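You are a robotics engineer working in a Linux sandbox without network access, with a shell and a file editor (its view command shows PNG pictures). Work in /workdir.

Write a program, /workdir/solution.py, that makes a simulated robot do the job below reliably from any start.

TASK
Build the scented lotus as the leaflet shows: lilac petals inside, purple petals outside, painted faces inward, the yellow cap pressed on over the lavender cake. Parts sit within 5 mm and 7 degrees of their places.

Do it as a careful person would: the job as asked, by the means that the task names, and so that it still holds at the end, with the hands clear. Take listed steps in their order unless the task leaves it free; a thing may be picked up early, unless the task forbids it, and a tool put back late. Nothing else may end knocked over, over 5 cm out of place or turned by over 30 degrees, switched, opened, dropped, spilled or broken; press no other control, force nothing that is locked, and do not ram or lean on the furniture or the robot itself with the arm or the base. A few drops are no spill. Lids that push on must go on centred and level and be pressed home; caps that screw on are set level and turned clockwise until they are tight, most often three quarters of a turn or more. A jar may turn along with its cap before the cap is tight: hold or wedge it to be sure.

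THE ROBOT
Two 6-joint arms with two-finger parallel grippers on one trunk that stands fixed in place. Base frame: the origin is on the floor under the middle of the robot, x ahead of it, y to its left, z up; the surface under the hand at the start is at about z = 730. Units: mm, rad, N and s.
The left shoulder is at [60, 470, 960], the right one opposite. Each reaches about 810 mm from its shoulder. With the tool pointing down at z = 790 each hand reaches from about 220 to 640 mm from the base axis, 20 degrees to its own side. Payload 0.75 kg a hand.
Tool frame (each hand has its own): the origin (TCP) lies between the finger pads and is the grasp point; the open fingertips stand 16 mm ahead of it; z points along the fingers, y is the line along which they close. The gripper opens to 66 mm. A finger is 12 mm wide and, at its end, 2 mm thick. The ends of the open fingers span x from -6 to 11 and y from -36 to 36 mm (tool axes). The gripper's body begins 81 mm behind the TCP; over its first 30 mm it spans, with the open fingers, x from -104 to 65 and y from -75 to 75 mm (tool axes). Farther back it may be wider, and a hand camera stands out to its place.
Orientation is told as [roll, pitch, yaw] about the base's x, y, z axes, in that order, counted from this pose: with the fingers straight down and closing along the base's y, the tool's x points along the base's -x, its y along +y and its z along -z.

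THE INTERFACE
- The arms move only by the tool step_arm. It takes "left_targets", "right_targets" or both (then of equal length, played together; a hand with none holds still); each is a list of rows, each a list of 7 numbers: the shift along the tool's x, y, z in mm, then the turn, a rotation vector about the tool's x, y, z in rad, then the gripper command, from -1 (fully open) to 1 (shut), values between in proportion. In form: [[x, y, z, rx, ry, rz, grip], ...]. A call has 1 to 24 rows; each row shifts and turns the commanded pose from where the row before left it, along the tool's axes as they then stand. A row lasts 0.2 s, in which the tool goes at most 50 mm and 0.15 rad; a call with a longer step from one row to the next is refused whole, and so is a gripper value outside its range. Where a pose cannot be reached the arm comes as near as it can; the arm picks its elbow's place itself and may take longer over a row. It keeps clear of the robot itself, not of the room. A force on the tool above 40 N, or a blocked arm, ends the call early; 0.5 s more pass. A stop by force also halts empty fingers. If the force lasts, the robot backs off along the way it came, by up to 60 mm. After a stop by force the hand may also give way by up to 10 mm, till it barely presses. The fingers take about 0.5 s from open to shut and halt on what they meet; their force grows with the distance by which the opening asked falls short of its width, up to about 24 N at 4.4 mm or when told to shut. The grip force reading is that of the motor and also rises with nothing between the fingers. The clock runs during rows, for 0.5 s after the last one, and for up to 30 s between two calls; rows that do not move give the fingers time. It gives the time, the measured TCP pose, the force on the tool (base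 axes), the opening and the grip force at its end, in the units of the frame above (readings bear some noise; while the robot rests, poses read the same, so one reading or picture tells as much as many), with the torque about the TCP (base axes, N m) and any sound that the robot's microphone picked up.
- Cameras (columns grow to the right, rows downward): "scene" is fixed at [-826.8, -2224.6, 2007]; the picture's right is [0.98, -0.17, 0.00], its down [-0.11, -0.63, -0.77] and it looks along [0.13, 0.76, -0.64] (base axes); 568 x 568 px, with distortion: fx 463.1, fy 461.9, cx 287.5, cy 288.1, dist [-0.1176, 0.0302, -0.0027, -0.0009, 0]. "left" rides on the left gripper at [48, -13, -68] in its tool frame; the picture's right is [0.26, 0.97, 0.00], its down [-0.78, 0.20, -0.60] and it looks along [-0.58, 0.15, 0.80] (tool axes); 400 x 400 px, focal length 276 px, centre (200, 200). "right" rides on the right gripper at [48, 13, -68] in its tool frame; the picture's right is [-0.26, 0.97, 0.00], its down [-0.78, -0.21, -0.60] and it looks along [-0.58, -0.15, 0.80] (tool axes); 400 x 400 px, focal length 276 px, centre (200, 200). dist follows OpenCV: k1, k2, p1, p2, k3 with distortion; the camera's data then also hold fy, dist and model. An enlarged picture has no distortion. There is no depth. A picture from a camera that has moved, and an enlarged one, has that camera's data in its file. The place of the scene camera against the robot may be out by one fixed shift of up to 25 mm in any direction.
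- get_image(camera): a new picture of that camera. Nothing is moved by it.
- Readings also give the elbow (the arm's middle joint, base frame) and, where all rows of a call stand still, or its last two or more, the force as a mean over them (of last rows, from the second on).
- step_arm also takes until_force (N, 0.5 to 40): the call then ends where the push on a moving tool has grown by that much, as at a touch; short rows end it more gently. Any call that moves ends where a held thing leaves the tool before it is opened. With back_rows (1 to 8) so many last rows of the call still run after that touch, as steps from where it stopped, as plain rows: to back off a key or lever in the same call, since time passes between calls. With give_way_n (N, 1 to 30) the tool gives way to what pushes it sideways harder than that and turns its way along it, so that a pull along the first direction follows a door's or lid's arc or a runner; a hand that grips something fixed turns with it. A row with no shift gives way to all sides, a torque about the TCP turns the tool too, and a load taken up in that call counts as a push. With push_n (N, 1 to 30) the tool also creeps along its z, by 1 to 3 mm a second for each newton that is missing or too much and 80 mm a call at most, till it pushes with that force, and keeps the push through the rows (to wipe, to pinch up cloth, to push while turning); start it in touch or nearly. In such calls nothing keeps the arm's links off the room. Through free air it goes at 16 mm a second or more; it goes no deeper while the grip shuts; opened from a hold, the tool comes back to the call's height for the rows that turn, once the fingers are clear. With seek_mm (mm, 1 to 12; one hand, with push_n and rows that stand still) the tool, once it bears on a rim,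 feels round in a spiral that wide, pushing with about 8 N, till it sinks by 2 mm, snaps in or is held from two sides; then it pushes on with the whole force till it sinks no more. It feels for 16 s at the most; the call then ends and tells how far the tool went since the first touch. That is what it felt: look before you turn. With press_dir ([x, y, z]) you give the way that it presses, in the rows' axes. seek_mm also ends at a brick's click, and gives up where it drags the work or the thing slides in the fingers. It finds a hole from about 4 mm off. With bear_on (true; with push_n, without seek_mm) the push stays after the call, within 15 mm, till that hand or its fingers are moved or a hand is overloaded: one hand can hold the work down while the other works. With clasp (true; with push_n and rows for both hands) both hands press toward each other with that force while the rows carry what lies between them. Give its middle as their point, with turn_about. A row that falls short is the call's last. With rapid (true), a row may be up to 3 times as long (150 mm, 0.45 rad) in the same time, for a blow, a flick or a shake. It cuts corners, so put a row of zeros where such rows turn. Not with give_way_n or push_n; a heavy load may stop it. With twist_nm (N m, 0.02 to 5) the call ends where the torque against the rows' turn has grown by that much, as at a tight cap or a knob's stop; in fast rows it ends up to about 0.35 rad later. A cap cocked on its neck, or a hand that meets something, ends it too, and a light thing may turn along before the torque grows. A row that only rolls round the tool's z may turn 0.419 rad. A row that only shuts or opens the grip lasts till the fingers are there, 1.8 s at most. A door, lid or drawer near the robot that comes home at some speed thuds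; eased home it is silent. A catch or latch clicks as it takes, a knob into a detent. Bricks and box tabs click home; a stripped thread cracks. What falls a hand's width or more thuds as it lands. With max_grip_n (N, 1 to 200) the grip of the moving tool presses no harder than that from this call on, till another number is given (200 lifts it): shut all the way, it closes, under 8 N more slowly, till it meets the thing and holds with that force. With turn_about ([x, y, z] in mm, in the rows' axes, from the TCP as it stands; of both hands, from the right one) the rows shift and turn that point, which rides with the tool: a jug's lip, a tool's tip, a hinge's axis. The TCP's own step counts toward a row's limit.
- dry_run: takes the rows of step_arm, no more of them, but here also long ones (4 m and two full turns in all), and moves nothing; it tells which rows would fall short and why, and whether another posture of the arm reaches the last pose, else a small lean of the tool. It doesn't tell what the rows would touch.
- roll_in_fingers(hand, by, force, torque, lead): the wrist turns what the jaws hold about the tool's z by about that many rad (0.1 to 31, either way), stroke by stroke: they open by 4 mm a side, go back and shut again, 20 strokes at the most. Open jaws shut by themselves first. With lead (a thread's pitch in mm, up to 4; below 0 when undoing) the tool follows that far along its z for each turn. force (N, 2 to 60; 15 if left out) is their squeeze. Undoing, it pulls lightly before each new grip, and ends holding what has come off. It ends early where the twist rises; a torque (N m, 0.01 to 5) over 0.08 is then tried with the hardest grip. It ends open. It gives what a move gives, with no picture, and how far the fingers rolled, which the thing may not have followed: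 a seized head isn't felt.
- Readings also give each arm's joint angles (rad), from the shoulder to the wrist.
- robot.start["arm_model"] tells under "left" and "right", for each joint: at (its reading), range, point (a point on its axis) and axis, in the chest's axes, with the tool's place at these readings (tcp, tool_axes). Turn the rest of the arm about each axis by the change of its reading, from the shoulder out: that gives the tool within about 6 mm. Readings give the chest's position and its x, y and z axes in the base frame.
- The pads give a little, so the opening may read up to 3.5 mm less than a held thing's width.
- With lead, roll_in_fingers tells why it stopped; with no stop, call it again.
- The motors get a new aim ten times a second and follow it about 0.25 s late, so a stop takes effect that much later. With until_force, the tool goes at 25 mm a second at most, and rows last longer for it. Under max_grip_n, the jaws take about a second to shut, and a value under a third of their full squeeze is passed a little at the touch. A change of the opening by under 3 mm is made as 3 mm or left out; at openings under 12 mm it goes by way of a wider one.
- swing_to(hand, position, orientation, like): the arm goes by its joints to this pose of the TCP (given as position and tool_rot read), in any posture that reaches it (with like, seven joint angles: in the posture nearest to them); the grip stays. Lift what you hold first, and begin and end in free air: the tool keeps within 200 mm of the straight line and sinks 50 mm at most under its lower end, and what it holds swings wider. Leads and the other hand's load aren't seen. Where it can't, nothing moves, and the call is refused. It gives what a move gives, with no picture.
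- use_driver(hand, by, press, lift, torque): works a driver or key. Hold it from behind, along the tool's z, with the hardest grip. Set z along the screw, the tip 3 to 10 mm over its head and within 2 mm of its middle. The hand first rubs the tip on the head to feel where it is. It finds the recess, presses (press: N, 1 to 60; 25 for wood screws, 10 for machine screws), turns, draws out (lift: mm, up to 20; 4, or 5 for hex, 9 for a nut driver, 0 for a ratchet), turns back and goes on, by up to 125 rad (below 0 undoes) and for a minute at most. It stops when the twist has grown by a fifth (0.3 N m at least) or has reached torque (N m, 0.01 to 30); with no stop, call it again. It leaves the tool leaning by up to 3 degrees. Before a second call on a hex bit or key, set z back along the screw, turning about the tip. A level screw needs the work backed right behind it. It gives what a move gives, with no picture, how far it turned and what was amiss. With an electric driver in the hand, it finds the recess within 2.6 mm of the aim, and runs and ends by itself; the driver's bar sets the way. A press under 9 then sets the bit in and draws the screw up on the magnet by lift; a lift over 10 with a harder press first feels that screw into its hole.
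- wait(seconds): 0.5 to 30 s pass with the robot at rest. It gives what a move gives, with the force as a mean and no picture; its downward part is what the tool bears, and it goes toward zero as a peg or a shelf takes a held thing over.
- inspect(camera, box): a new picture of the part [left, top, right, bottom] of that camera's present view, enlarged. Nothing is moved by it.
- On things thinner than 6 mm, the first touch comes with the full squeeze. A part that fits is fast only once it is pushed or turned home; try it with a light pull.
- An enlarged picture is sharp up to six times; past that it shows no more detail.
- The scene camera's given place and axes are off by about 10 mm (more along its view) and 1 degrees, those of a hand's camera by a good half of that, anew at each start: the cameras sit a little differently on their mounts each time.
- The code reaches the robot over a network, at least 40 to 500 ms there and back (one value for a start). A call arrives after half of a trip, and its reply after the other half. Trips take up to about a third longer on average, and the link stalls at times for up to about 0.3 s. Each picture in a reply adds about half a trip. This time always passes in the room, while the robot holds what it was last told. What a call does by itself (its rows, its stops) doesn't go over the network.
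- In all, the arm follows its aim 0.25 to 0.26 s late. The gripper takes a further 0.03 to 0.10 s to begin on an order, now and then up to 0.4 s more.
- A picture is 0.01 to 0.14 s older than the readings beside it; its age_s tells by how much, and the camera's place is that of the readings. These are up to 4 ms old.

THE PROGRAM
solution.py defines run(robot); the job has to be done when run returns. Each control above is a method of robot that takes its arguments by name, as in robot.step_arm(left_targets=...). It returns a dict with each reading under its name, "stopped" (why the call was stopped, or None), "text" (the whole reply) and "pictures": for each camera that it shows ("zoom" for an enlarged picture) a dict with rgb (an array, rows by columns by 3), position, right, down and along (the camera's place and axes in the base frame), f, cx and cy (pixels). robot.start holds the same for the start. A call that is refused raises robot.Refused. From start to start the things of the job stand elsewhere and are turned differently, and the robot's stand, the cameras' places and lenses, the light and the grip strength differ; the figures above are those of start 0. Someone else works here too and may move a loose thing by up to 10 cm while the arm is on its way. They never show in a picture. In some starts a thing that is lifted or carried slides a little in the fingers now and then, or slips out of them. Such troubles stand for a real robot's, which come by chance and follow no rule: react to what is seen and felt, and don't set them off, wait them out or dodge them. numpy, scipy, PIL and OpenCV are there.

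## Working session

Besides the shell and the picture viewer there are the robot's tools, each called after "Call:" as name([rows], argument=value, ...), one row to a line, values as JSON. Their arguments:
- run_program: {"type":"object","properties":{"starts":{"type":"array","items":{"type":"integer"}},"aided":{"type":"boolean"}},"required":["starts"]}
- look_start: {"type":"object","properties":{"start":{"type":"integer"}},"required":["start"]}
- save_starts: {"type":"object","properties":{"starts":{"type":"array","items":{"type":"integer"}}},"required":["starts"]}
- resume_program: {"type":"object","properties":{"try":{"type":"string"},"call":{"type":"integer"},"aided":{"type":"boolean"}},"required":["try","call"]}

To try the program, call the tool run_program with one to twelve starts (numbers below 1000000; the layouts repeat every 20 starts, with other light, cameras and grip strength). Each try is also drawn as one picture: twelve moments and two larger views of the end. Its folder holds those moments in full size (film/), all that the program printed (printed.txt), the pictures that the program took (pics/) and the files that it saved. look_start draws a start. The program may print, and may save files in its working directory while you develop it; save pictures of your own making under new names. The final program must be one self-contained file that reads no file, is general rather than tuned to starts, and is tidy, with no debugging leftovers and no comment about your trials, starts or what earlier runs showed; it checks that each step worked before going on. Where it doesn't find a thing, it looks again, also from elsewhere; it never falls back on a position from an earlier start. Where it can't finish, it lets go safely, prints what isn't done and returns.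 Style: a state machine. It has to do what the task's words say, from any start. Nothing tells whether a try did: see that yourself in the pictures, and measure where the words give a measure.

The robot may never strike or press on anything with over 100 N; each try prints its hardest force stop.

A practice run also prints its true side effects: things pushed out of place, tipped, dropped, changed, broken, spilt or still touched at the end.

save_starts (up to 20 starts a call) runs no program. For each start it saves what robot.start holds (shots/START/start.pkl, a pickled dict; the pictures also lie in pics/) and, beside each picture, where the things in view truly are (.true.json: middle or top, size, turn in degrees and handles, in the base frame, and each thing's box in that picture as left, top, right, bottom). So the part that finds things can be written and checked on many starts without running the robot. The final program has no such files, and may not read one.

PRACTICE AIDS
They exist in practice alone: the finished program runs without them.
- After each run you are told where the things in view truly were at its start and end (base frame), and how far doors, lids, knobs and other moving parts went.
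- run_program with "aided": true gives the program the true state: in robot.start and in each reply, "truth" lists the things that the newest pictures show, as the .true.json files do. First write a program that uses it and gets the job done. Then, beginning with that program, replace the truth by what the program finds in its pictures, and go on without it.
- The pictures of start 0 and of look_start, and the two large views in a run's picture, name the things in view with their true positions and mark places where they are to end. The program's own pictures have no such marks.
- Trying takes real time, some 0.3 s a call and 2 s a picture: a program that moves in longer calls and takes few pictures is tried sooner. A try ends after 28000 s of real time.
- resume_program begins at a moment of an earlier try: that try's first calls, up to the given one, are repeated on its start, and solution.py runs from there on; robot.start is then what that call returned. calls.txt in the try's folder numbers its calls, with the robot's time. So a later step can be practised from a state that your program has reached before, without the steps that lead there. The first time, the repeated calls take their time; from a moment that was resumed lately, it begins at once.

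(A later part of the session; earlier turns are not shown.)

```bash
cd /workdir && cat src/j_job.py | sed -n 1,400p
```

```text
# ----------------------------------------------------------- state machine

MOST_LEAN = {LILAC: rad(2.6), PURPLE: rad(1.5)}
STATIONS = [  # target against the base (x, y to the arm's side), and azimuth, elevation and distance of the camera
    [(-70, 270, 185, 70, 420), (-150, 220, 165, 62, 340), (-40, 300, 145, 55, 420), (10, 280, 225, 52, 400)],
    [(-150, 80, 140, 75, 380), (-130, 260, 205, 60, 330), (-100, 470, 190, 75, 400), (80, 450, 160, 55, 400),
     (0, 300, 170, 45, 350), (90, 180, 130, 60, 400)],
]


class Job:
    """Each state is a method that does one thing, checks it and returns the next state."""

    def __init__(self, robot):
        self.cell = Cell(robot)
        self.visits = Counter()
        self.arm = self.cell.arms["left"]
        self.part = self.grasp = self.goal = self.held = self.origin = None
        self.home, self.turned, self.turn_left, self.axle = None, 0.0, 0.0, 55.0
        self.sequences = {}
        self.shots, self.decoys, self.askew, self.put_off = [], [], [], []
        self.last_seen = self.trouble = None
        self.watched = self.reviewed = False
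        self.blind_looks = 0
        self.aside = np.zeros(2)

    def run(self):
        state = self.calibrate
        while state:
            if self.count(state, 1) > 16:
                state = self.stop if self.trouble else self.give_up
            log("STATE", state.__name__)
            try:
                state = state()
            except (Setback, self.cell.robot.Refused, np.linalg.LinAlgError) as setback:
                log("SETBACK", setback)
                print("Setback:", str(setback)[:110])
                state = self.recover

    def count(self, state, more=0):
        """How often a state has been entered with this many parts built in."""
        key = state.__name__, len(self.cell.built()), self.trouble
        self.visits[key] += more
        return self.visits[key]

    @property
    def handling(self):
        return HANDLING[self.part.model]

    @property
    def is_round(self):
        return self.part.model in SEATS

    @property
    def travel(self):
        return self.handling.travel if self.goal.holder is None else Holder.TOP - Holder.SEAT[2, 3]

    def rest(self, arm):
        if np.abs(arm.resting - arm.q).max() > 0.05:
            self.arm, acting = arm, self.arm
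            arm.go(arm.resting)
            self.arm = acting

    def engage(self, arm, opening=WIDE_OPEN):
        """Makes an empty arm the acting one, with the other out of its way."""
        self.rest(arm.other)
        self.arm = arm
        arm.anchor()
        if abs(arm.opening - opening) > 3:
            arm.set_opening(opening)
        return arm

    def free_arms(self, point):
        arms = [arm for arm in self.cell.arms.values() if arm.load is None]
        return sorted(arms, key=lambda arm: np.linalg.norm(SHOULDER[arm.hand] - point))

    # ----- what comes next

    def choose(self):
        cell = self.cell
        if cell.base is None:
            return self.calibrate
        if cell.base_lost:
            return self.find_base
        if self.held is not None:
            return self.carry if self.blind_looks < 4 else self.lay_aside
        if self.trouble:
            return self.stop
        model = next((part.model for part in cell.parts if not part.fitted), None)
        if model is None and not self.reviewed:
            return self.review
        if model is None:
            return self.straighten if self.askew and self.count(self.review) < 4 else self.stop
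        for part in cell.loose(model):
            if part.seat is not None and any(np.allclose(part.seat, seat) for seat in proper_seats(model)):
                self.part = part
                return self.check
        if self.last_seen is not None:
            return self.look_near
        if cell.missing() and self.count(self.survey) < (2 if cell.loose(model) else 4):
            return self.survey
        if not cell.loose(model):
            return self.give_up
        cell.unseen, self.reviewed = 0.0, False
        self.part = min(cell.loose(model), key=self.precedence)
        if self.is_round:
            self.goal = Goal(SEATS[model], cell.base)
            return self.examine
        seat, turn_wanted = next(step for step in self.sequence(model) if not cell.is_taken(step[0], cell.built()))
        self.goal, self.turn_left = Goal(seat, cell.base), turn_wanted - self.base_turn()
        return self.turn_base if abs(self.turn_left) > rad(12) and self.part.holder is not None else self.plan

    def precedence(self, part):
        """Petals that are out of their holders come first, then the nearest; those put off come last."""
        return part in self.put_off, part.holder is not None, np.linalg.norm(self.cell.pose(part)[:2, 3])

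    def sequence(self, model):
        """The seats for one kind of petal, each with the turn of the base that brings it to hand."""
        if model not in self.sequences:
            middle = np.mean([self.cell.pose(part)[:3, 3] for part in self.cell.loose(model)], 0)
            towards = heading(min(SHOULDER.values(), key=lambda s: np.linalg.norm(s - middle)) - self.home[:3, 3])
            handy = min(range(model is PURPLE, 10, 2), key=lambda k: abs(wrap(heading(self.home[:, 0]) + rad(36) * k - towards)))
            steps = range(5) if model is LILAC else reversed(range(5))
            self.sequences[model] = [(PETAL_SEATS[(handy + 2 * step) % 10], -rad(72) * step) for step in steps]
        return self.sequences[model]

    def base_turn(self):
        """How far the base stands turned from its first pose, whole turns included."""
        self.turned += wrap(heading(self.cell.base[:, 0]) - heading(self.home[:, 0]) - self.turned)
        return self.turned

    def plan(self):
        cell, part = self.cell, self.part
        if self.is_round:
            plan = plan_across(cell, part, part.place, [self.goal])
        elif part.holder is None and part.seat is None:
            plan = plan_across(cell, part, part.place, holder_goals(cell, part))
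        else:
            plan = plan_by_faces(cell, part, [self.goal])
            if not plan and part.seat is None:
                plan = plan_by_faces(cell, part, parking_goals(cell, part))
        if not plan and part not in self.put_off and len(cell.loose(part.model)) > 1:
            self.put_off.append(part)
            return self.choose
        if not plan:
            return self.make_room
        self.grasp, self.goal = plan
        log("grasp", self.grasp.arm.hand, self.grasp.grip[:3, 2], self.grasp.cost, self.grasp.opening, self.goal.target[:3, 3])
        return self.approach

    def make_room(self):
        """Parks in an outer socket the petal that stands nearest to a part that no arm can get at."""
        cell, spot = self.cell, apply(self.cell.pose(self.part), self.part.model.middle)
        standing = [part for part in cell.parts if part.holder is not None and part is not self.part]
        near = [(np.linalg.norm((part.place[:3, 3] - spot)[:2]), part) for part in standing]
        distance, petal = min(near, key=lambda entry: entry[0], default=(np.inf, None))
        plan = distance < 140 and plan_by_faces(cell, petal, parking_goals(cell, petal)[::2])
        if not plan:
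            if self.is_round:
                self.doubt(self.part, spot)
            raise Setback(f"no arm can get at the {self.part.model.name}")
        self.part, (self.grasp, self.goal) = petal, plan
        return self.approach

    # ----- getting to know the scene

    def shoot(self, arm):
        self.shots.append((arm, arm.q, arm.opening, self.cell.robot.get_image(camera=arm.hand)["pictures"][arm.hand]))
        return self.views()[-1]

    def views(self):
        return [arm.view(picture, q, opening) for arm, q, opening, picture in self.shots]

    def calibrate(self):
        cell = self.cell
        for arm in cell.arms.values():
            self.arm = arm
            arm.anchor()
            arm.draw_in()
            if self.count(self.calibrate) > 1:
                ahead = np.array([450, -SIDE[arm.hand] * 60 * self.count(self.calibrate), TABLE])
                arm.face(ahead, [(np.pi, rad(70), d) for d in (420, 360)])
            self.shoot(arm)
            calibrate_mount(arm, self.shots[-1][3])
        centre, score = spot_base(self.views(), cell.rig.level)
        if score < 0.2:
            raise Setback("the base is not in view")
        self.shots = []
        cell.lay_out(centre)
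        for arm in cell.arms.values():
            self.arm, towards, sightings = arm, heading(SHOULDER[arm.hand] - centre), 0
            for aside, elevation, distance in ((0, 68, 300), (45, 55, 340), (-40, 60, 320), (20, 50, 300), (-20, 75, 340)):
                sides = [(towards + rad(aside * f), rad(elevation - e), distance + 4 * e) for f in (1, 0.7, 0.4) for e in (0, 8, 14)]
                if sightings < 3 and arm.face(centre + 25 * Z, sides) is not None:
                    self.shoot(arm)
                    if arm.hand not in cell.rig.mounts:
                        calibrate_mount(arm, self.shots[-1][3])
                    if calibrate_on_base(arm, self.views()[-1]):
                        centre, sightings = cell.rig.base()[:3, 3], sightings + 1
            self.rest(arm)
            if sightings < 2:
                raise Setback(f"the {arm.hand} camera does not make out the base")
        cell.base = self.home = cell.rig.base()
        for arm in cell.arms.values():
            arm.tone = board_tone([view for view, shot in zip(self.views(), self.shots) if shot[0] is arm], cell.base)
        cell.lay_out(cell.base[:3, 3])
        return self.survey

    def survey(self):
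        """Looks over both halves of the board, from other sides each time."""
        cell, tries = self.cell, self.count(self.survey) - 1
        cell.unseen = PETAL_HEIGHT if len(cell.holders) < PETAL_COUNT else 0.0
        for arm in cell.arms.values():
            side = -SIDE[self.engage(arm).hand]
            for x, y, azimuth, elevation, distance in STATIONS[tries % 2]:
                around = side * rad(azimuth + 20 * (tries // 2))
                sides = [(around, rad(elevation - e), distance - d) for e in (0, 6, 12) for d in (0, 40, 80)]
                if arm.face(self.home[:3, 3] + [x, side * y, 35], sides) is not None:
                    self.shoot(arm)
        self.take_stock(floor_grid(self.home[:3, 3] - 70 * X, (260, 620)), (15,), 0.3)
        return self.choose

    def look_near(self):
        """Looks for a part round the place where it was last."""
        cell, spot, self.last_seen = self.cell, self.last_seen * [1, 1, 0] + self.cell.rig.level * Z, None
        arm, ways = self.engage(self.free_arms(spot)[0]), []
        sides = arm.vantages(spot[None] + 20 * Z, cell.screen(), (72, 60, 50), (380, 320))
        for _ in range(3):
            way = arm.face(spot + 20 * Z, apart(sides, ways, 28))
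            if way is not None:
                ways.append(way)
                self.shoot(arm)
        grid = floor_grid(spot, (200, 200))
        self.take_stock(grid[grid[:, 0, 0] < self.home[0, 3] + 190], (8, 22, 42), 0.45)
        return self.choose

    def take_stock(self, grid, heights, least):
        """Gives a place to each missing part that the pictures taken show."""
        cell, views = self.cell, self.views()
        for part in cell.missing() if views and grid.size else ():
            if part.model in SEATS:
                found = [(score - 0.25 * sum(np.linalg.norm(point - decoy) < 30 for decoy in self.decoys), point)
                         for score, point in round_candidates(views, part.model, grid, heights)]
                score, point = max(found, key=lambda f: f[0], default=(0, None))
                log("found", part.model.name, *found)
                if score > least:
                    part.place = shift(*point - part.model.middle)
        if views and grid.size and any(part.model not in SEATS for part in cell.missing()):
            for model, pose in find_petals(cell, views, grid):
                cell.add_petal(model, pose)
            for part in {part.model: part for part in cell.missing() if part.model not in SEATS}.values():
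                part.place = find_fallen(cell, views, part.model, grid)
        log("parts", *[(p.model.name[:3], p.place[:3, 3].round(), round(heading(p.place[:, 0]) * 57)) for p in cell.parts if p.place is not None])
        if all(part.model in SEATS for part in cell.missing()) or cell.built():
            self.shots = []

    def lose(self, part, where):
        part.place = part.holder = part.seat = None
        self.last_seen, self.shots = where, []

    def doubt(self, part, where):
        """Gives a part up for lost and makes the next search wary of the place where it seemed to be."""
        self.decoys.append(where)
        self.lose(part, where)

    def find_base(self):
        """Looks for the base afresh; of the five ways in which it fits, the petals built in tell the right one."""
        cell = self.cell
        arms = self.free_arms(cell.base[:3, 3])
        tries, acting = self.count(self.find_base) - 1, self.arm
        arm = self.engage(arms[tries % len(arms)])
        middle = cell.base[:3, 3] + 30 * Z
        sides = arm.vantages(middle[None], lambda points, eye: np.zeros(1), (72, 60, 50), (400, 340))
        if arm.face(middle, sides[tries // 2 % 5:]) is not None:
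            view = arm.look()
            fit = search_base(view, cell.rig.level)
            if fit is not None:
                cell.base = level_pose(max((same_way(fit.pose, cell.base) @ turn(Z, rad(72) * k) for k in range(5)),
                                           key=lambda pose: petal_agreement(cell, view, pose)), cell.rig.level)
                sight_base(cell, [view], loose=8)
        if self.held is not None:
            self.rest(arm)
            self.arm = acting
        return self.choose

    def examine(self):
        """Looks closely at a round part from two sides to learn how it stands or lies."""
        cell, part, model = self.cell, self.part, self.part.model
        middle, ways, wide, close = apply(cell.pose(part), model.middle), [], [], []
        arm, ball = self.engage(self.free_arms(middle)[0]), 1.3 * model.radius * np.vstack([np.eye(3), -np.eye(3)[:2]])
        for _ in range(2):
            sides = arm.vantages(middle + ball, cell.screen([part]), (62, 48, 76, 36), (200, 260, 330, 400))
            way = arm.face(middle, apart(sides, ways, 35))
            if way is None:
                break
            ways.append(way)
            wide.append(arm.look())
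            heights = (middle[2] - cell.rig.level,) if len(wide) == 1 else range(3, 64, 6)
            found = round_candidates(wide, model, floor_grid(middle * [1, 1, 0] + cell.rig.level * Z, (45, 45)), heights)
            if not found:
                break
            middle = found[0][1]
            close.append(arm.zoom(middle + 1.5 * ball))
        fit = close and sight_posture(cell, close, part, middle)
        if not fit or fit.match < 0.45:
            self.doubt(part, middle)
            raise Setback(f"the {model.name} is not where it was")
        part.place, part.seat = squared(model, fit.pose), None
        if model is CAKE and part.place[2, 2] < 0:
            part.place = part.place @ about(model.middle, np.pi * Y)
        log("examined", apply(part.place, model.middle), part.place[:3, 2], middle)
        if is_home(model, inverse(self.goal.target) @ part.place) and self.count(self.examine) % 2 == 0:
            part.place, part.seat = None, self.goal.seat
            return self.check
        return self.plan

    # ----- turning the base

    def turn_base(self):
        cell = self.cell
        handles = [k for k in range(1, 10, 2) if not cell.is_taken(PETAL_SEATS[k], cell.riders())]
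        strokes = base_strokes(cell, handles, self.home[:3, 3], self.turn_left, self.axle)
        if not strokes:
            return self.plan
        stroke, arm = strokes[0], self.engage(strokes[0].arm, SOCKET_OPENING)
        log("stroke", arm.hand, stroke.grip[:3, 2], stroke.grip[:3, 0], stroke.cost)
        arm.go(arm.joints_for(cell.base @ stroke.grip @ shift(0, 0, -40)))
        planned = cell.base
        seen = sight_base(cell, [arm.look()])
        arm.slide(seen @ stroke.grip, 8)
        arm.settle(seen @ stroke.grip, PAD, (1.5, 2.5, 2.5))
        cell.base_lost = True
        arm.shut(200)
        width = arm.opening
        if abs(width - 2 * BASE.HALF_SOCKET[1]) > 3:
            raise Setback("the socket is not between the fingers")
        grip, correction = inverse(seen) @ arm.pose, seen @ inverse(planned)
        for leg in stroke.legs:
            way = (leg[-1] @ grip)[:3, 3] - (leg[-2] @ grip)[:3, 3]
            drag = BASE_DRAG * unit(way) * min(1, np.linalg.norm(way)) * (leg is stroke.legs[0] or leg is stroke.legs[-1])
            path = [arm.joints_near(correction @ pose @ grip, apply(pose @ grip, PAD)) for pose in leg]
            if any(q is None for q in path):
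                break
            arm.follow(path, force=drag - BASE_PRESS * Z, point=PAD)
            cell.base = level_pose(arm.pose @ inverse(grip), cell.rig.level)
            log("leg", arm.opening, gap(correction @ leg[-1] @ grip, arm.pose) * [1, 1, 1, 57, 57, 57], cell.reading[arm.hand + "_wrist_force"], cell.reading[arm.hand + "_torque"])
            if abs(arm.opening - width) > 1.8:
                self.axle = min(self.axle + 10, 75)
                break
        arm.relax()
        arm.set_opening(SOCKET_OPENING)
        arm.slide(arm.pose @ shift(0, 0, -40), pivot=PAD)
        sight_base(cell, [arm.look()], loose=10)
        log("base now", gap(self.home, cell.base) * [1, 1, 1, 57.3, 57.3, 57.3])
        return self.choose

    # ----- taking a part

    def take_poses(self):
        """The tool's pose just clear of the part and its pose on the part."""
        arm, part, pose = self.arm, self.part, self.cell.pose(self.part)
        if not self.grasp.by_faces:
            tool = lifted(squared(part.model, pose) @ self.grasp.take @ self.grasp.grip, -1.0 * self.is_round)
            tool = arm.nearest(tool, apply(tool, PAD))
            return tool @ shift(0, 0, -45), tool
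        foot, tool = apply(pose, 10 * Z), pose @ self.grasp.grip
        if part.holder is not None:
            tool = about(foot, 0.6 * swing(pose[:3, 2], Z)) @ tool
        tool, over_tip = arm.nearest(tool, foot), apply(pose, (part.model.length + 20) * Z)
        return arm.nearest(shift(*over_tip - apply(tool, PAD)) @ tool, over_tip), tool

    def approach(self):
        part, cell = self.part, self.cell
        arm = self.engage(self.grasp.arm, self.grasp.opening)
        above = self.take_poses()[0]
        arm.go(arm.joints_for(arm.taking_in(above, cell.pose(part)[:3, 3]) if self.grasp.by_faces else above))
        if part.seat is not None:
            views = [arm.look()]
            fit, _ = sight_seated(cell, views, part, sight_base(cell, views))
            if fit.match < 0.5:
                self.lose(part, cell.pose(part)[:3, 3])
                raise Setback(f"the {part.model.name} is not in its socket")
            return self.take
        if part.holder is not None:
            fit, seat = sight_stand(cell, [arm.look()], part)
            cell.holders[part.holder] = level_pose(fit.pose, cell.rig.level) if fit.match > 0.55 else cell.holders[part.holder]
        else:
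            fit, seat = sight_loose(cell, [arm.look(), arm.zoom(apply(part.place, part.model.points), 20)], part), np.eye(4)
        log("loose", fit.match, fit.count, gap(part.place, fit.pose @ seat) * [1, 1, 1, 57, 57, 57], apply(fit.pose @ seat, part.model.middle))
        if fit.match < 0.55:
            self.lose(part, part.place[:3, 3])
            raise Setback(f"the {part.model.name} is not where it was")
        part.place = fit.pose @ seat
        return self.take

    def take(self):
        arm, part, grasp = self.arm, self.part, self.grasp
        above, tool = self.take_poses()
```

```bash
cd /workdir && sed -n 500,590p runs/057_start277/trace.txt | cut -c1-200; grep -n "base now\|stroke" runs/056_start257/trace.txt | tail -12
```

```text
638 base 0.73 216 [ 1.6 -4.2  2.2  0.   0.2 -0.3]
638 held 0.85 58 [-0.2 -0.  -0.8  0.  -0.1  0. ]
638 held final 0.74 157 [-0.3  0.5 -0.1 -0.4 -0.1 -0.4]
638 pressed [-0.2  0.   1.6] [-0.   0.2 57. ]
638 == release purple petal t=1320
641 == choose purple petal t=1328
641 == check purple petal t=1328
649 base 0.71 581 [-1.6  0.6  1.1  0.2  0.2 -0. ]
649 seated purple petal 0.68 282 [-0.1  0.8  1.4  1.5  1.7 -2.1]
649 == choose purple petal t=1346
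649 == turn_base purple petal t=1346
652 stroke left [-0.3  0.2 -0.9] [ 0.8 -0.5 -0.4] 2.99
654 base 0.74 332 [ 2.6 -3.5  0.2 -0.1  0.1 -0.4]
657 leg 29.90 [ 1.   0.9 -0.1  0.1 -0.1 -0.2] [13.6, -7.2, -0.9] [0.14, -0.16, 0.1]
658 leg 30.40 [-1.5  4.6 -1.8  1.3  0.6 -1. ] [-8.4, 14.4, 11.8] [-0.15, -0.11, -0.45]
659 leg 30.40 [-2.4  2.1 -1.9  1.1  0.6 -0.7] [-11.6, 16.5, 10.8] [-0.11, -0.08, -0.47]
660 leg 29.90 [ 0.8  3.3 -2.4  0.   0.5  0.3] [2.0, -12.0, -0.9] [-0.06, 0.09, 0.07]
664 base 0.77 347 [ 1.2 -1.9  0.8 -0.  -0.   0.2]
664 base now [   4.2   -2.8    0.    -0.    -0.  -100.4]
664 == choose purple petal t=1383
664 == turn_base purple petal t=1383
667 stroke right [-0.4  0.3 -0.8] [ 0.7 -0.5 -0.5] 3.09
669 base 0.72 388 [-3.4  2.9 -1.5 -0.2  0.2  0.3]
672 leg 29.90 [-0.8 -1.1 -0.5  0.2 -0.3  0.2] [13.4, 15.4, -1.0] [-0.15, 0.07, 0.01]
673 leg 30.90 [-7.2  6.1 -2.8 -0.   1.  -0. ] [-9.7, -6.4, 8.3] [0.07, -0.25, -0.2]
674 leg 31.90 [-11.4   6.9  -4.6   0.1   1.5  -0.1] [-11.6, -3.1, 7.9] [0.0, -0.31, -0.47]
678 base 0.65 429 [ 9.7 -4.9 -2.2 -0.2  0.2 -8. ]
678 base now [-21.9 -54.2   0.    0.    0.  -79.9]
678 == choose purple petal t=1413
678 == plan purple petal t=1413
678 grasp right [ 0.  -0.2 -1. ] 2.33 34.00 [454.1  19.5 770.6]
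678 == approach purple petal t=1413
683 loose 0.83 204 [ 1.   0.4 -1.9  0.3 -2.6 -3. ] [ 521.6 -200.6  825.6]
683 == take purple petal t=1426
688 grip 3.00 22.00
689 == carry purple petal t=1440
692 == post_lookout purple petal t=1453
695 lookout True [0.4 0.6 0.7] -0.97
695 == align purple petal t=1462
697 base 0.77 420 [ 0.7 -0.  -1.5  0.1  0.2  0. ]
698 base 0.71 160 [ 2.7 -3.5  2.7 -0.2  0.2  0. ]
698 held 0.75 142 [-0.7 -0.   1.   0.  -0.9  0. ]
698 held final 0.71 367 [-0.2 -0.  -0.2  0.5 -0.   1. ]
698 offset [ 1.2 -3.8 33.1] [-0.6 -1.1  0.3]
698 == enter purple petal t=1462
699 lower 24.50 0.00 [ 0.6 -0.5 24. ] [ 5.8 -2.1  5.6] 3.00 None
699 mouth [ 0.6 -0.5 24. ]
700 lower 12.00 0.00 [ 0.5 -0.1 10.3] [ 6.9 -4.1  5.9] 3.00 None
700 == press purple petal t=1467
701 lower -2 0 [-2.2  0.1  0.3] [ 7.5 -3.6 11.5] 3.10 None
702 lower -2 4 [-2.4  0.6 -0. ] [ 6.1 -3.5 12.5] 3.10 None
703 lower -2 8 [-0.6  1.2 -0.7] [-2.6  2.4 18.8] 3.00 None
705 base 0.75 445 [ 0.2  0.  -2.5 -0.   0.2  0. ]
706 base 0.70 132 [ 4.1 -2.9  3.6 -0.3  0.1 -0. ]
706 held 0.79 54 [-0.8  0.  -0.9 -0.  -0.5  0. ]
706 held final 0.72 149 [-0.4  0.8 -0.2 -0.5 -0.2 -0.2]
706 pressed [-0.1  0.1  1.4] [-0.2  0.4 57. ]
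706 == release purple petal t=1472
709 == choose purple petal t=1479
709 == check purple petal t=1479
716 base 0.70 617 [-0.4  0.6  0.5  0.2  0.1  0. ]
716 seated purple petal 0.71 284 [-0.2  0.2  1.3  0.6  1.9 -1.5]
716 == choose purple petal t=1498
716 == turn_base purple petal t=1498
719 stroke left [ 0.1  0.4 -0.9] [-0.3 -0.9 -0.4] 8.09
721 base 0.74 347 [ 1.  -1.6  0.1  0.   0.1 -0.3]
724 leg 29.90 [ 0.6  0.8  0.4 -0.2 -0.1  0.2] [12.7, -7.9, -1.8] [0.02, 0.07, 0.24]
725 leg 30.20 [-2.   4.4 -2.1  1.2  0.4 -0.6] [-7.0, 14.5, 11.4] [-0.07, -0.02, -0.42]
726 leg 30.40 [-4.8  2.5 -2.3  1.3  0.9 -0.9] [-11.9, 19.7, 10.0] [-0.11, -0.11, -0.43]
727 leg 30.00 [-4.6 -3.4 -3.2 -0.2  0.7 -0.2] [0.5, -19.4, 0.8] [0.09, 0.25, 0.13]
731 base 0.74 357 [ 0.9 -1.6  1.2 -0.1 -0.  -0.1]
731 base now [-26.8 -52.9   0.    0.    0.  -32.6]
731 == choose purple petal t=1535
731 == turn_base purple petal t=1535
734 stroke right [ 0.1  0.4 -0.9] [-0.3 -0.9 -0.4] 5.54
736 base 0.73 377 [-3.1  2.8 -1.8 -0.1  0.1  0.3]
740 leg 30.00 [ 0.6 -2.2 -0.5  0.2 -0.5  0.3] [10.2, 11.0, 0.1] [0.45, 0.03, 0.17]
741 leg 30.00 [-7.9  1.  -1.7 -0.   0.5  0.2] [-2.8, 2.7, -2.0] [-0.02, -0.43, -0.18]
742 leg 30.30 [-10.1   3.3  -5.5  -0.5   1.6  -0.1] [-13.6, -6.0, 8.5] [0.06, -0.28, -0.35]
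743 leg 29.90 [ 0.1 -5.3 -5.3 -1.   0.2 -0.2] [-13.0, -22.0, 7.7] [0.14, -0.14, -0.03]
747 base 0.73 356 [-1.2 -1.9 -1.9 -0.1 -0.  -0.1]
747 base now [-10.8 -34.1   0.    0.    0.   -0. ]
747 == choose purple petal t=1568
747 == plan purple petal t=1568
747 grasp right [ 0.   0.1 -1. ] 0.47 34.00 [473.8  36.3 770.6]
747 == approach purple petal t=1568
751 loose 0.81 150 [ 1.2 -3.5  1.3 -1.1 -3.4  0.8] [ 581.6 -238.2  826.7]
751 == take purple petal t=1576
754 grip 3.00 22.20
755 == carry purple petal t=1587
757 == post_lookout purple petal t=1594
506:650 stroke left [-0.3 -0.2 -0.9] [ 0.8  0.5 -0.4] 3.05
513:662 base now [  -0.9   -0.4    0.    -0.    -0.  -172.4]
516:663 stroke left [ 0.1  0.4 -0.9] [-0.3 -0.9 -0.4] 2.96
523:676 base now [  -3.2    8.9    0.    -0.    -0.  -143.9]
567:721 stroke left [-0.3  0.2 -0.9] [ 0.8 -0.5 -0.4] 3.04
574:733 base now [  3.2   3.    0.   -0.   -0.  -99.8]
577:736 stroke right [-0.4  0.3 -0.8] [ 0.7 -0.5 -0.5] 2.97
583:747 base now [-22.2 -45.3   0.    0.    0.  -79.7]
620:788 stroke left [ 0.1  0.4 -0.9] [-0.3 -0.9 -0.4] 7.30
627:800 base now [-24.9 -37.5   0.    0.    0.  -32.1]
630:803 stroke right [ 0.2  0.5 -0.8] [-0.3 -0.8 -0.5] 4.34
637:815 base now [ -3.5 -18.8   0.    0.    0.   -0.6]
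```

```bash
cd /workdir && sed -n 400,720p src/j_job.py
```

```text
        above, tool = self.take_poses()
        if np.linalg.norm(apply(above, PAD) - apply(arm.pose, PAD)) > 3:
            arm.slide(above, 8, PAD)
        if self.is_round or grasp.by_faces:
            arm.slide(tool, 10, PAD)
            arm.settle(tool, PAD, (2, 2, 2))
        else:
            arm.slide(lifted(tool, 6), 10, PAD)
            arm.settle(lifted(tool, 6), PAD, (1.5, 1.5, 1.5))
            arm.follow(arm.between(arm.q, arm.joints_near(tool, apply(tool, PAD)), 2), force=-2 * Z, point=PAD)
            log("down", gap(tool, arm.pose) * [1, 1, 1, 57, 57, 57], self.cell.reading[arm.hand + "_wrist_force"])
        arm.shut(self.handling.squeeze)
        log("grip", arm.opening, self.cell.reading[arm.hand + "_grasp_force"])
        if not self.holding(slack=5):
            raise Setback(f"the {part.model.name} is not between the fingers")
        pose = self.cell.pose(part)
        self.held = inverse(grasp.grip) if grasp.by_faces else inverse(arm.pose) @ pose @ grasp.take
        self.held[1, 3] = self.blind_looks = 0
        way_out = pose[:3, 2] if grasp.by_faces and part.holder is None else Z
        self.origin = pose, arm.pose, (part.place, part.holder, part.seat)
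        arm.load, part.place, part.holder, part.seat = apply(self.held, part.model.points), None, None, None
        arm.slide(shift(*32 * way_out) @ arm.pose, 5, apply(self.held, 10 * Z))
        return self.carry

    def holding(self, slack=np.inf):
        """Whether something is between the fingers; a part that has slid may be held where it is narrower."""
        return max(self.grasp.width - slack, 1.2) < self.grasp.arm.opening < self.grasp.width + 4

    # ----- putting it in

    def tool_over(self, height):
        """The tool pose at which the held part stands so high over its goal."""
        goal, aside = self.goal, self.aside * np.clip((height - self.travel + 8) / 5, 0, 1)
        target = lifted(goal.target, height) if goal.base is None else goal.target @ shift(*aside, height)
        if self.is_round:
            planned = target @ self.grasp.put @ self.grasp.grip @ self.held
            target = frame(rotation(swing(planned[:3, 2], target[:3, 2])) @ planned[:3, :3], target[:3, 3])
        return target @ inverse(self.held)

    def hover(self):
        return self.tool_over(self.travel + 16)

    def offset(self):
        """The held part's pose against its goal."""
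        return inverse(self.goal.target) @ self.arm.pose @ self.held

    def carry(self):
        self.arm = arm = self.grasp.arm
        self.rest(arm.other)
        self.watched, self.aside = False, np.zeros(2)
        if self.goal.on_base:
            self.goal.base = self.cell.base
        q = arm.joints_for(self.hover())
        path = None if q is None else arm.route(q)
        if path is None:
            return self.put_away
        arm.play(path)
        return self.post_lookout if self.grasp.by_faces else self.align

    def post_lookout(self):
        """The own camera sees a petal that is held by its faces edge-on, so the other hand's camera comes to see its face."""
        arm, pose = self.arm, self.arm.pose @ self.held
        blade = apply(pose, self.part.model.points[self.part.model.points[:, 2] < self.handling.hold])
        sides = arm.other.vantages(blade, self.cell.screen(extra=[arm.body]), (45, 33, 57), (300, 360, 250), pose[:3, 0])
        self.arm = arm.other
        self.arm.anchor()
        self.watched = self.arm.face(blade.mean(0), sides[:45]) is not None
        log("lookout", self.watched, unit(self.arm.camera[:3, 3] - blade.mean(0)), unit(self.arm.camera[:3, 3] - blade.mean(0)) @ pose[:3, 0])
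        self.arm = arm
        return self.align

    def measure(self):
        """Sights the held part and, in the same pictures, the base."""
        cell, arm, model, goal = self.cell, self.arm, self.part.model, self.goal
        pose, bodies, edge_on = arm.pose @ self.held, [], []
        views = own = [arm.look(), arm.zoom(apply(pose, np.array(list(product((-20, 20), (-20, 20), (-12, 28))))))]
        if goal.on_base:
            goal.base = sight_base(cell, own, [(model, pose)])
            bodies = [(BASE, goal.base)]
        elif goal.holder is not None:
            goal.base = sight_holder(cell, own, goal.holder, [(model, pose)])
            bodies = [(HOLDER, goal.base)]
        if self.watched:
            views, edge_on = [arm.other.zoom(np.vstack([apply(pose, model.points), base_outline(goal.base)]))], own
            fit = fit_base(cell, views, [(model, pose), arm.body])
            if fit.match > 0.5:
                views[0].pose = goal.base @ inverse(fit.pose) @ views[0].pose
            bodies.append(arm.body)
        held = sight_held(arm, views, model, self.held, cell.screen(extra=bodies), edge_on) if self.holding() else None
        if held is None:
            self.blind_looks += 1
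            raise Setback(f"the {model.name} does not show in the hand")
        self.held, arm.load = held, apply(held, model.points)

    def aim_aside(self):
        """A petal's foot that meets the rim is shed the way the arm yields, so it is aimed to that side's opposite."""
        axes = self.goal.target[:3, :3]
        yielding = axes.T @ self.arm.compliance(self.held[:3, 3]) @ axes[:, 2]
        return -np.clip(2 * yielding[:2] / yielding[2], -1, 1) * (1.2, 0.9) * (1, 1.7, 0.4, 1.3)[self.count(self.back_off) % 4]

    def align(self):
        self.measure()
        self.aside = self.aside if self.is_round else self.aim_aside()
        move = gap(self.arm.pose @ self.held, self.hover() @ self.held)
        log("offset", self.offset()[:3, 3], move[3:] * 57)
        if self.arm.joints_for(self.tool_over(0)) is None:
            return self.put_away
        if np.linalg.norm(move[:3]) > 8 or np.linalg.norm(move[3:]) > rad(4):
            self.arm.slide(self.hover(), 5)
            return self.align
        return self.set_down if self.goal.base is None else self.enter

    def lower(self, *heights, force=0.0):
        """Takes the held part through these heights over its goal; tells the height that it has reached."""
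        arm, target = self.arm, self.goal.target
        stops = [arm.pose, *(self.tool_over(height) for height in heights)]
        lines = [arm.line(a, b, 5.5) for a, b in zip(stops, stops[1:])]
        if None in lines:
            raise Setback(f"the {arm.hand} arm cannot reach the place of the {self.part.model.name}")
        arm.follow(sum(lines, []), force=-force * target[:3, 2], point=self.held[:3, 3])
        log("lower", heights[-1], force, self.offset()[:3, 3], target[:3, :3].T @ self.cell.reading[arm.hand + "_wrist_force"], arm.opening, self.cell.reading.get("heard"))
        return self.offset()[2, 3]

    def enter(self):
        travel = self.travel
        self.lower(travel + 10, travel + 4.5)
        self.arm.settle(self.tool_over(travel + 4.5), self.held[:3, 3], (1.2, 1.2, 3), 2)
        log("mouth", self.offset()[:3, 3])
        return self.back_off if self.lower(travel - 2.5, max(travel - 8, 0)) > 0.77 * travel else self.press

    def back_off(self):
        self.arm.slide(shift(*6 * self.goal.target[:3, 2]) @ self.arm.pose, 6)
        self.arm.slide(self.hover(), 6)
        return self.align if self.count(self.back_off) % 4 else self.put_away

    def press(self):
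        model, handling = self.part.model, self.handling
        for force in range(0, handling.push + 1, 4):
            height = self.lower(-2 if handling.push else -0.5, force=force)
            if model is CAP and "snap" in self.cell.reading.get("heard", ""):
                break
            if height > self.travel * 0.6 and force or np.hypot(*self.offset()[:2, 3]) > 7:
                return self.back_off
        if model not in (CAKE, CAP):
            self.measure()
            log("pressed", self.offset()[:3, 3], self.offset()[:3, 2] * 57)
            if not is_home(model, self.offset(), 1 if model is CUP else 1.4):
                return self.back_off
        return self.release

    def set_down(self):
        self.lower(6, -1.5)
        return self.release

    def put_away(self):
        """Gets rid of a part that cannot be fitted as it is held, so that it can be taken anew."""
        cell, arm, part, (place, tool, _) = self.cell, self.grasp.arm, self.part, self.origin
        self.arm = arm
        if self.grasp.by_faces:
            room = arm.room(alone=True)
            costs = [(posture_cost(room, [arm.joints_for(goal.target @ shift(0, 0, z) @ inverse(self.held)) for z in (25, 40)]) +
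                      3 * np.allclose(goal.seat, self.goal.seat), goal) for goal in parking_goals(cell, part)]
            cost, self.goal = min(costs, key=lambda entry: entry[0], default=(np.inf, self.goal))
            return self.carry if cost < np.inf else self.lay_aside
        tool = lifted(tool, apply(place, part.model.points)[:, 2].min() - apply(tool, arm.load)[:, 2].min())
        arm.go(arm.joints_for(lifted(tool, 30)))
        arm.slide(tool, 4)
        self.goal = Goal(tool @ self.held)
        return self.release

    def lay_aside(self):
        """Lets go of the held part on a free spot of the board, where it is then looked for anew."""
        arm, room = self.grasp.arm, self.grasp.arm.room()
        points = apply(arm.pose, arm.load)
        lowest = np.r_[points.mean(0)[:2], points[:, 2].min()]
        for spot in free_spots(self.cell, self.part):
            q = arm.joints_near(shift(*spot + 50 * Z - lowest) @ arm.pose, spot + 60 * Z)
            if q is not None and room(q) > 15:
                arm.go(q)
                arm.lay_down()
                self.held = None
                self.lose(self.part, spot)
                return self.choose
        raise Setback(f"there is no room to lay the {self.part.model.name} down")

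    def release(self):
        arm, part, goal = self.arm, self.part, self.goal
        arm.relax()
        arm.set_opening(min(arm.opening + self.handling.let_go, self.grasp.opening))
        arm.load = self.held = None
        goal.assign(part)
        way_out = 90 * goal.target[:3, 2] if self.grasp.by_faces else 40 * Z if self.is_round else -50 * arm.pose[:3, 2]
        arm.slide(shift(*way_out) @ arm.pose, 10, PAD)
        return self.choose

    # ----- checking

    def check(self):
        """Looks at a part in its seat, if in doubt from a second side; one that is not home is taken anew."""
        cell, part, model = self.cell, self.part, self.part.model
        pose, panorama, ways = cell.pose(part), Panorama(cell), []
        points = apply(pose, model.points[model.points[:, 2] > self.handling.travel])
        distances, normal = ((220, 280), None) if self.is_round else ((280, 340), pose[:3, 0])
        for arm in [self.arm] * 2 + [self.arm.other] * 2:
            sides = apart(arm.vantages(points, cell.screen([part]), (50, 40, 62), distances, normal), ways, 35)
            way = self.engage(arm).face(points.mean(0), sides) if len(ways) < 2 else None
            if way is not None:
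                ways.append(way)
                panorama.add(arm, np.vstack([points, pose[:3, 3]]))
                fit, error = sight_seated(cell, panorama.views, part, panorama.base)
                part.fitted = fit.match > 0.5 and is_home(model, error)
            if part.fitted:
                self.put_off = []
                return self.choose
        if not ways:
            raise Setback(f"no camera can get a view of the {model.name}")
        if fit.match > 0.5:
            part.seat = part.seat @ error
        else:
            self.lose(part, pose[:3, 3])
        raise Setback(f"the {model.name} does not sit home")

    def review(self):
        """Looks at the whole flower from both sides; what does not plainly sit home is checked closely."""
        cell, doubtful, panorama = self.cell, self.cell.parts[2:], Panorama(self.cell)
        outline = np.vstack([apply(cell.pose(part), part.model.points) for part in cell.parts])
        for skip, arm in product((1, 2), cell.arms.values()):
            sides = arm.vantages(outline, cell.screen(cell.parts), (58, 48), (400, 350))
            if (doubtful or len(panorama.views) < 4) and self.engage(arm).face(outline.mean(0), sides[skip:]) is not None:
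                panorama.add(arm, outline)
                for part in list(doubtful):
                    fit, error = sight_seated(cell, panorama.views[:2], part, panorama.base)
                    if fit.match > 0.55 and fit.count > 60 and is_home(part.model, error):
                        doubtful.remove(part)
        if not panorama.views:
            raise Setback("no camera can get a view of the flower")
        leans = [(part, sight_lean(cell, panorama.views[1::2], part, panorama.base)) for part in cell.parts if part.model not in SEATS]
        self.askew = [(part, lean) for part, lean in leans if abs(lean) > MOST_LEAN[part.model]]
        for part in doubtful:
            part.fitted = False
        self.reviewed = True
        return self.choose

    def straighten(self):
        """Takes a petal that leans to one side by its tip and sets it straight."""
        self.part, lean = self.askew.pop()
        self.reviewed = bool(self.askew)
        self.grasp = grasp = plan_by_tip(self.cell, self.part)
        if grasp is None:
            raise Setback(f"no arm can get at the leaning {self.part.model.name}")
        arm, seat = self.engage(grasp.arm, grasp.opening), self.cell.pose(self.part)
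        tool = seat @ about(10 * Z, lean * X) @ grasp.grip
        log("tip", arm.hand, lean * 57, grasp.cost, tool[:3, 2])
        arm.go(arm.joints_for(tool @ shift(0, 0, -60)))
        arm.slide(tool, 10)
        arm.settle(tool, PAD, (2.5, 1.5, 2.5))
        arm.shut(self.handling.squeeze)
        if not self.holding():
            raise Setback(f"the {self.part.model.name} is not between the fingers")
        straight = seat @ shift(0, 0, -0.5) @ about(10 * Z, -lean * X) @ inverse(seat) @ arm.pose
        arm.slide(straight, 3)
        arm.settle(straight, PAD, (1, 3, 1), 2)
        log("straight", gap(straight, arm.pose) * [1, 1, 1, 57, 57, 57], arm.opening)
        arm.set_opening(grasp.opening)
        arm.slide(arm.pose @ shift(0, 0, -60), 10, PAD)
        return self.choose

    # ----- setbacks and the end

    def recover(self):
        """Backs the acting arm out, after sorting out whether it still holds its part."""
        arm, part = self.arm, self.part
        arm.anchor()
        if self.held is not None and not self.holding():
            at = (self.grasp.arm.pose @ self.held)[:3, 3]
            self.grasp.arm.load = self.held = None
            if self.goal.base is not None and np.linalg.norm(at - self.goal.target[:3, 3]) < self.travel:
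                self.goal.assign(part)
            elif np.linalg.norm(at - self.origin[0][:3, 3]) < 18:
                part.place, part.holder, part.seat = self.origin[2]
            else:
                self.lose(part, at)
        way_out = -70 * arm.pose[:3, 2]
        if arm.load is not None:
            way_out = 30 * ((arm.pose @ self.held)[:3, 2] if self.grasp.by_faces else Z)
        elif arm.opening < WIDE_OPEN - 3:
            arm.set_opening(min(arm.opening + 12, WIDE_OPEN))
        if arm.room()(arm.q) < 50:
            arm.follow(arm.line(arm.pose, shift(*way_out) @ arm.pose, 8, PAD) or [arm.q])
        return self.choose

    def give_up(self):
        """Puts down what is in the hand before the job is broken off."""
        self.trouble = "broken off"
        return self.stop if self.held is None else self.put_away

    def stop(self):
        cell = self.cell
        undone = [f"a {part.model.name} is not built in" for part in cell.parts if not part.fitted]
        undone += [f"a {part.model.name} leans to one side" for part, _ in self.askew]
        for arm in cell.arms.values():
            try:
                if arm.load is not None:
                    arm.lay_down()
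                self.rest(arm)
            except Setback as setback:
                print(f"The {arm.hand} arm is not clear: {setback}")
        print("Not done: " + "; ".join(undone) if undone else "The lotus is built.")


def run(robot):
    Job(robot).run()
```

```bash
cd /workdir && cat tmp/res.py; cat src/x_dbg.py; cat tmp/lib.py; cat tmp/sub.py
```

```text
import sys,pickle,zlib,base64,subprocess
run,n,state=sys.argv[1],int(sys.argv[2]),sys.argv[3]
S=pickle.load(open(f'/workdir/runs/{run}/snap.pkl','rb'))
subprocess.run(['/workdir/build.sh',*[open(f).read() for f in sys.argv[4:]]])
open('/workdir/solution.py','a').write(f"RESUME=({state!r},{base64.b64encode(zlib.compress(S[n,state]))!r})\n")
import pickle as _pk, time as _tm
class Recorder:
    def __init__(s,r): s.r=r; s.start=r.start; s.Refused=r.Refused; s.log=[('start',{},s.strip(r.start))]
    def strip(s,x):
        x=dict(x)
        if 'pictures' in x: x['pictures']={k:{a:b for a,b in v.items() if a!='rgb'} for k,v in x['pictures'].items()}
        return x
    def __getattr__(s,n):
        def f(**k):
            try: x=getattr(s.r,n)(**k)
            except s.Refused as e: s.log.append((n,k,{'refused':str(e)})); raise
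            s.log.append((n,k,s.strip(x))); return x
        return f
np.set_printoptions(precision=1,suppress=True,linewidth=200)
LINES=[]; SNAP={}; G={}
def _f(x):
    if isinstance(x,(float,np.floating)): return f'{x:.2f}'
    if isinstance(x,tuple): return '('+' '.join(map(_f,x))+')'
    return str(x)
def log(*a):
    rec,job=G['rec'],G['job']; n=len(rec.log)-1
    if a[0]=='STATE':
        keep={k:v for k,v in job.__dict__.items() if k not in('shots','calibrate')}; r=job.cell.robot; rd=job.cell.reading; job.cell.robot=None; job.cell.reading=rec.strip(rd)
        SNAP[n,a[1]]=_pk.dumps(_plain(keep)); job.cell.robot=r; job.cell.reading=rd
        a=('==',a[1],job.part.model.name if job.part else '',f"t={job.cell.reading['time']:.0f}")
    LINES.append(f'{n} '+' '.join(map(_f,a)))
_MODELS={m.name:m for m in (CUP,CAKE,CAP,LILAC,PURPLE)}; _MODELS.update(Base=BASE,Holder=HOLDER)
def _plain(x,memo=None):
    memo={} if memo is None else memo
    if isinstance(x,(Petal,Round)): return ('@model',x.name)
    if x is BASE or x is HOLDER: return ('@model',type(x).__name__)
    if isinstance(x,Counter): return x
    if isinstance(x,dict): return {_plain(k,memo):_plain(v,memo) for k,v in x.items()}
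    if isinstance(x,(list,tuple)): return type(x)(_plain(v,memo) for v in x)
    if type(x).__name__ in ('Cell','Arm','Rig','Part','Grasp','Stroke','Goal'):
        if id(x) in memo: return ('@ref',memo[id(x)])
        k=memo[id(x)]=len(memo); return ('@obj',type(x).__name__,k,_plain(x.__dict__,memo))
    return x
def _alive(x,memo):
    if isinstance(x,tuple) and x and isinstance(x[0],str):
        if x[0]=='@model': return _MODELS[x[1]]
        if x[0]=='@ref': return memo[x[1]]
        if x[0]=='@obj':
            o=memo[x[2]]=object.__new__(globals()[x[1]]); o.__dict__.update(_alive(x[3],memo)); return o
    if isinstance(x,Counter): return x
    if isinstance(x,dict): return {_alive(k,memo):_alive(v,memo) for k,v in x.items()}
    if isinstance(x,(list,tuple)): return type(x)(_alive(v,memo) for v in x)
    return x
PULL=False; RESUME=None
MOVES=[]
_follow=Arm.follow
def _logged(a,path,*x,**k):
    q0,c0,s0=a.q,a.command,a.strain; _follow(a,path,*x,**k)
    MOVES.append(dict(n=len(G['rec'].log)-1,hand=a.hand,q0=q0,c0=c0,s0=s0,path=np.array(path),c1=a.command,q1=a.q,s1=a.strain,state=list(SNAP)[-1][1],trim=a.trim.copy(),load=a.load is not None))
Arm.follow=_logged
def run(robot):
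    rec=Recorder(robot); job=Job(rec); G.update(rec=rec,job=job)
    try:
        if RESUME:
            import base64,zlib
            job.__dict__.update(_alive(_pk.loads(zlib.decompress(base64.b64decode(RESUME[1]))),{})); job.cell.robot=rec; job.shots=[]
            job.calibrate=getattr(job,RESUME[0])
        job.run()
    except Exception:
        import traceback; traceback.print_exc(); LINES.append(traceback.format_exc())
    finally:
        _pk.dump(rec.log,open('log.pkl','wb')); _pk.dump(MOVES,open('moves.pkl','wb')); _pk.dump(SNAP,open('snap.pkl','wb')); open('trace.txt','w').write('\n'.join(LINES)+'\n')
        print('last:',LINES[-1][-200:],'built',len(job.cell.built()))
import pickle,sys,glob,json,os
sys.path.insert(0,'/workdir/tmp')
from mont import mont
for n in sorted(glob.glob('/workdir/src/[a-w]_*.py')): exec(compile(open(n).read(),n,'exec'))
np.set_printoptions(precision=2,suppress=True,linewidth=200)
def load(run):
    L=pickle.load(open(f'/workdir/runs/{run}/log.pkl','rb'))
    F=sorted([f for f in glob.glob(f'/workdir/runs/{run}/pics/*.png') if not os.path.basename(f).startswith('000_')],key=lambda f:int(os.path.basename(f).split('_')[0])); k=0
    for i,(n,a,r) in enumerate(L):
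        for cam,P in r.get('pictures',{}).items():
            if i==0: P['file']=f'/workdir/runs/{run}/pics/000_{cam}.png'
            elif k<len(F): P['file']=F[k]; k+=1
    return L
def pic(run,L,i,cam=None):
    P=L[i][2]['pictures']; cam=cam or list(P)[0]; P=dict(P[cam])
    P['rgb']=cv2.imread(P['file'])[...,::-1].copy(); return P
def draw(view,items,z=2,gain=1.3):
    im=cv2.resize(np.clip(view.rgb*gain,0,255).astype(np.uint8),None,fx=z,fy=z,interpolation=cv2.INTER_CUBIC)
    for k,(model,pose) in enumerate(items):
        P=apply(pose,model if isinstance(model,np.ndarray) else model.edges(apply(inverse(pose),view.eye))[:,:3])
        for u in (view.project(P)+.5)*z-.5:
            if abs(u).max()<5000: cv2.circle(im,tuple((u*16).astype(int)),20,[(255,0,0),(0,255,255),(255,255,0)][k%3],-1,cv2.LINE_AA,4)
    return im
class FakeRobot:
    class Refused(Exception): pass
    def __init__(s,start): s.start=start
def truths(s):
    out={}
    for f in glob.glob(f'/workdir/shots/{s}/pics/*.true.json'):
        d=json.load(open(f)); d=d if isinstance(d,list) else d.get('things',d)
        for x in d: out[(x['name'],tuple(x.get('centre',x.get('top',()))))]=x
    return list(out.values())
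def reading_at(L,i):
    while 'left_position' not in L[i][2]: i-=1
    return L[i][2]
def cell_at(L,rig,i):
    c=Cell(FakeRobot(reading_at(L,i))); c.rig.__dict__.update(rig); return c
def idx(L,num):
    return [i for i,(n,a,r) in enumerate(L) if i and any(int(os.path.basename(P['file']).split('_')[0])==num for P in r.get('pictures',{}).values())][0]
def view_at(run,L,rig,i):
    c=cell_at(L,rig,i); a=c.arms[L[i][1]['camera']]; return a,a.view(pic(run,L,i))
def p6(T): return np.r_[T[:3,3],rotation_vector(T[:3,:3])*57.3]
def texts(run,a,b):
    L=load(run); base={'stopped','text','time','pictures','chest position','chest axes','taken','truth'}
    for i in range(a,min(b,len(L))):
        r=L[i][2]; x={k:v for k,v in r.items() if k not in base and not k.startswith(('left','right')) and 'times;' not in k}
        extra=[l for l in r.get('text','').split('\n') if not l.startswith(('left','right','time','chest','taken')) and 'nlarged' not in l]
        if x or r.get('stopped') or extra: print(i,L[i][0],r.get('stopped'),x,extra)
def show(run,nums,out='tmp/m.png',cols=4,size=400):
    F=[f for n in nums for f in sorted(glob.glob(f'/workdir/runs/{run}/pics/{n:03d}_*.png'))]
    mont(F,out,cols,size,[os.path.basename(f) for f in F])
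def show(run,nums,out='tmp/m.png',cols=4,size=400):
    L=load(run); F=[(n,P['file']) for n in nums for P in L[n][2].get('pictures',{}).values()]
    mont([f for _,f in F],out,cols,size,[str(n) for n,_ in F])
exec(open('/workdir/src/x_dbg.py').read().split('PULL=False')[0].replace('def log(','def _log(').replace('precision=1','precision=2'))
def log(*a):
    if VERB: print(*map(_f,a))
VERB=False
def job_at(run,i,L=None):
    S=pickle.load(open(f'/workdir/runs/{run}/snap.pkl','rb')); k=[k for k in S if k[0]<i][-1]
    j=object.__new__(Job); j.__dict__.update(_alive(pickle.loads(S[k]),{})); j.cell.reading=reading_at(L or load(run),i); return j
def job_view(run,L,j,i): return j.cell.arms[L[i][1]['camera']].view(pic(run,L,i))
def survey_views(run):
    L=load(run); S=pickle.load(open(f'/workdir/runs/{run}/snap.pkl','rb')); K=list(S); b=K[2][0] if len(K)>2 else len(L)-1
    j=job_at(run,K[1][0]+1,L); vs=[]
    for i in range(1,b+1):
        if L[i][0]=='get_image': j.cell.reading=reading_at(L,i); vs.append(job_view(run,L,j,i))
    T={}
    for i in range(b+1):
        for t in L[i][2].get('truth',[]): T[t['name'],tuple(np.round(np.array(t['centre'])/8))]=t
    return j,vs,list(T.values())
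def snaps(run):
    S=pickle.load(open(f'/workdir/runs/{run}/snap.pkl','rb'))
    for k in S:
        j=object.__new__(Job); j.__dict__.update(_alive(pickle.loads(S[k]),{})); yield k,j
def fallen_plans(run):
    for k,j in snaps(run):
        f=[p for p in j.cell.parts if p.model not in SEATS and p.place is not None and p.holder is None]
        if f and k[1]=='plan': j.part=f[0]; yield k,j
def sub(f,*pairs):
    f='/workdir/src/'+f; s=open(f).read()
    for a,b in pairs:
        assert s.count(a)==1,(f,a,s.count(a))
        s=s.replace(a,b)
    open(f,'w').write(s)
def cut(f,start,end,new):
    f='/workdir/src/'+f; s=open(f).read(); assert s.count(start)==1,(start,s.count(start)); a=s.index(start); b=s.index(end,a+1) if end else len(s)
    open(f,'w').write(s[:a]+new+s[b:])
```

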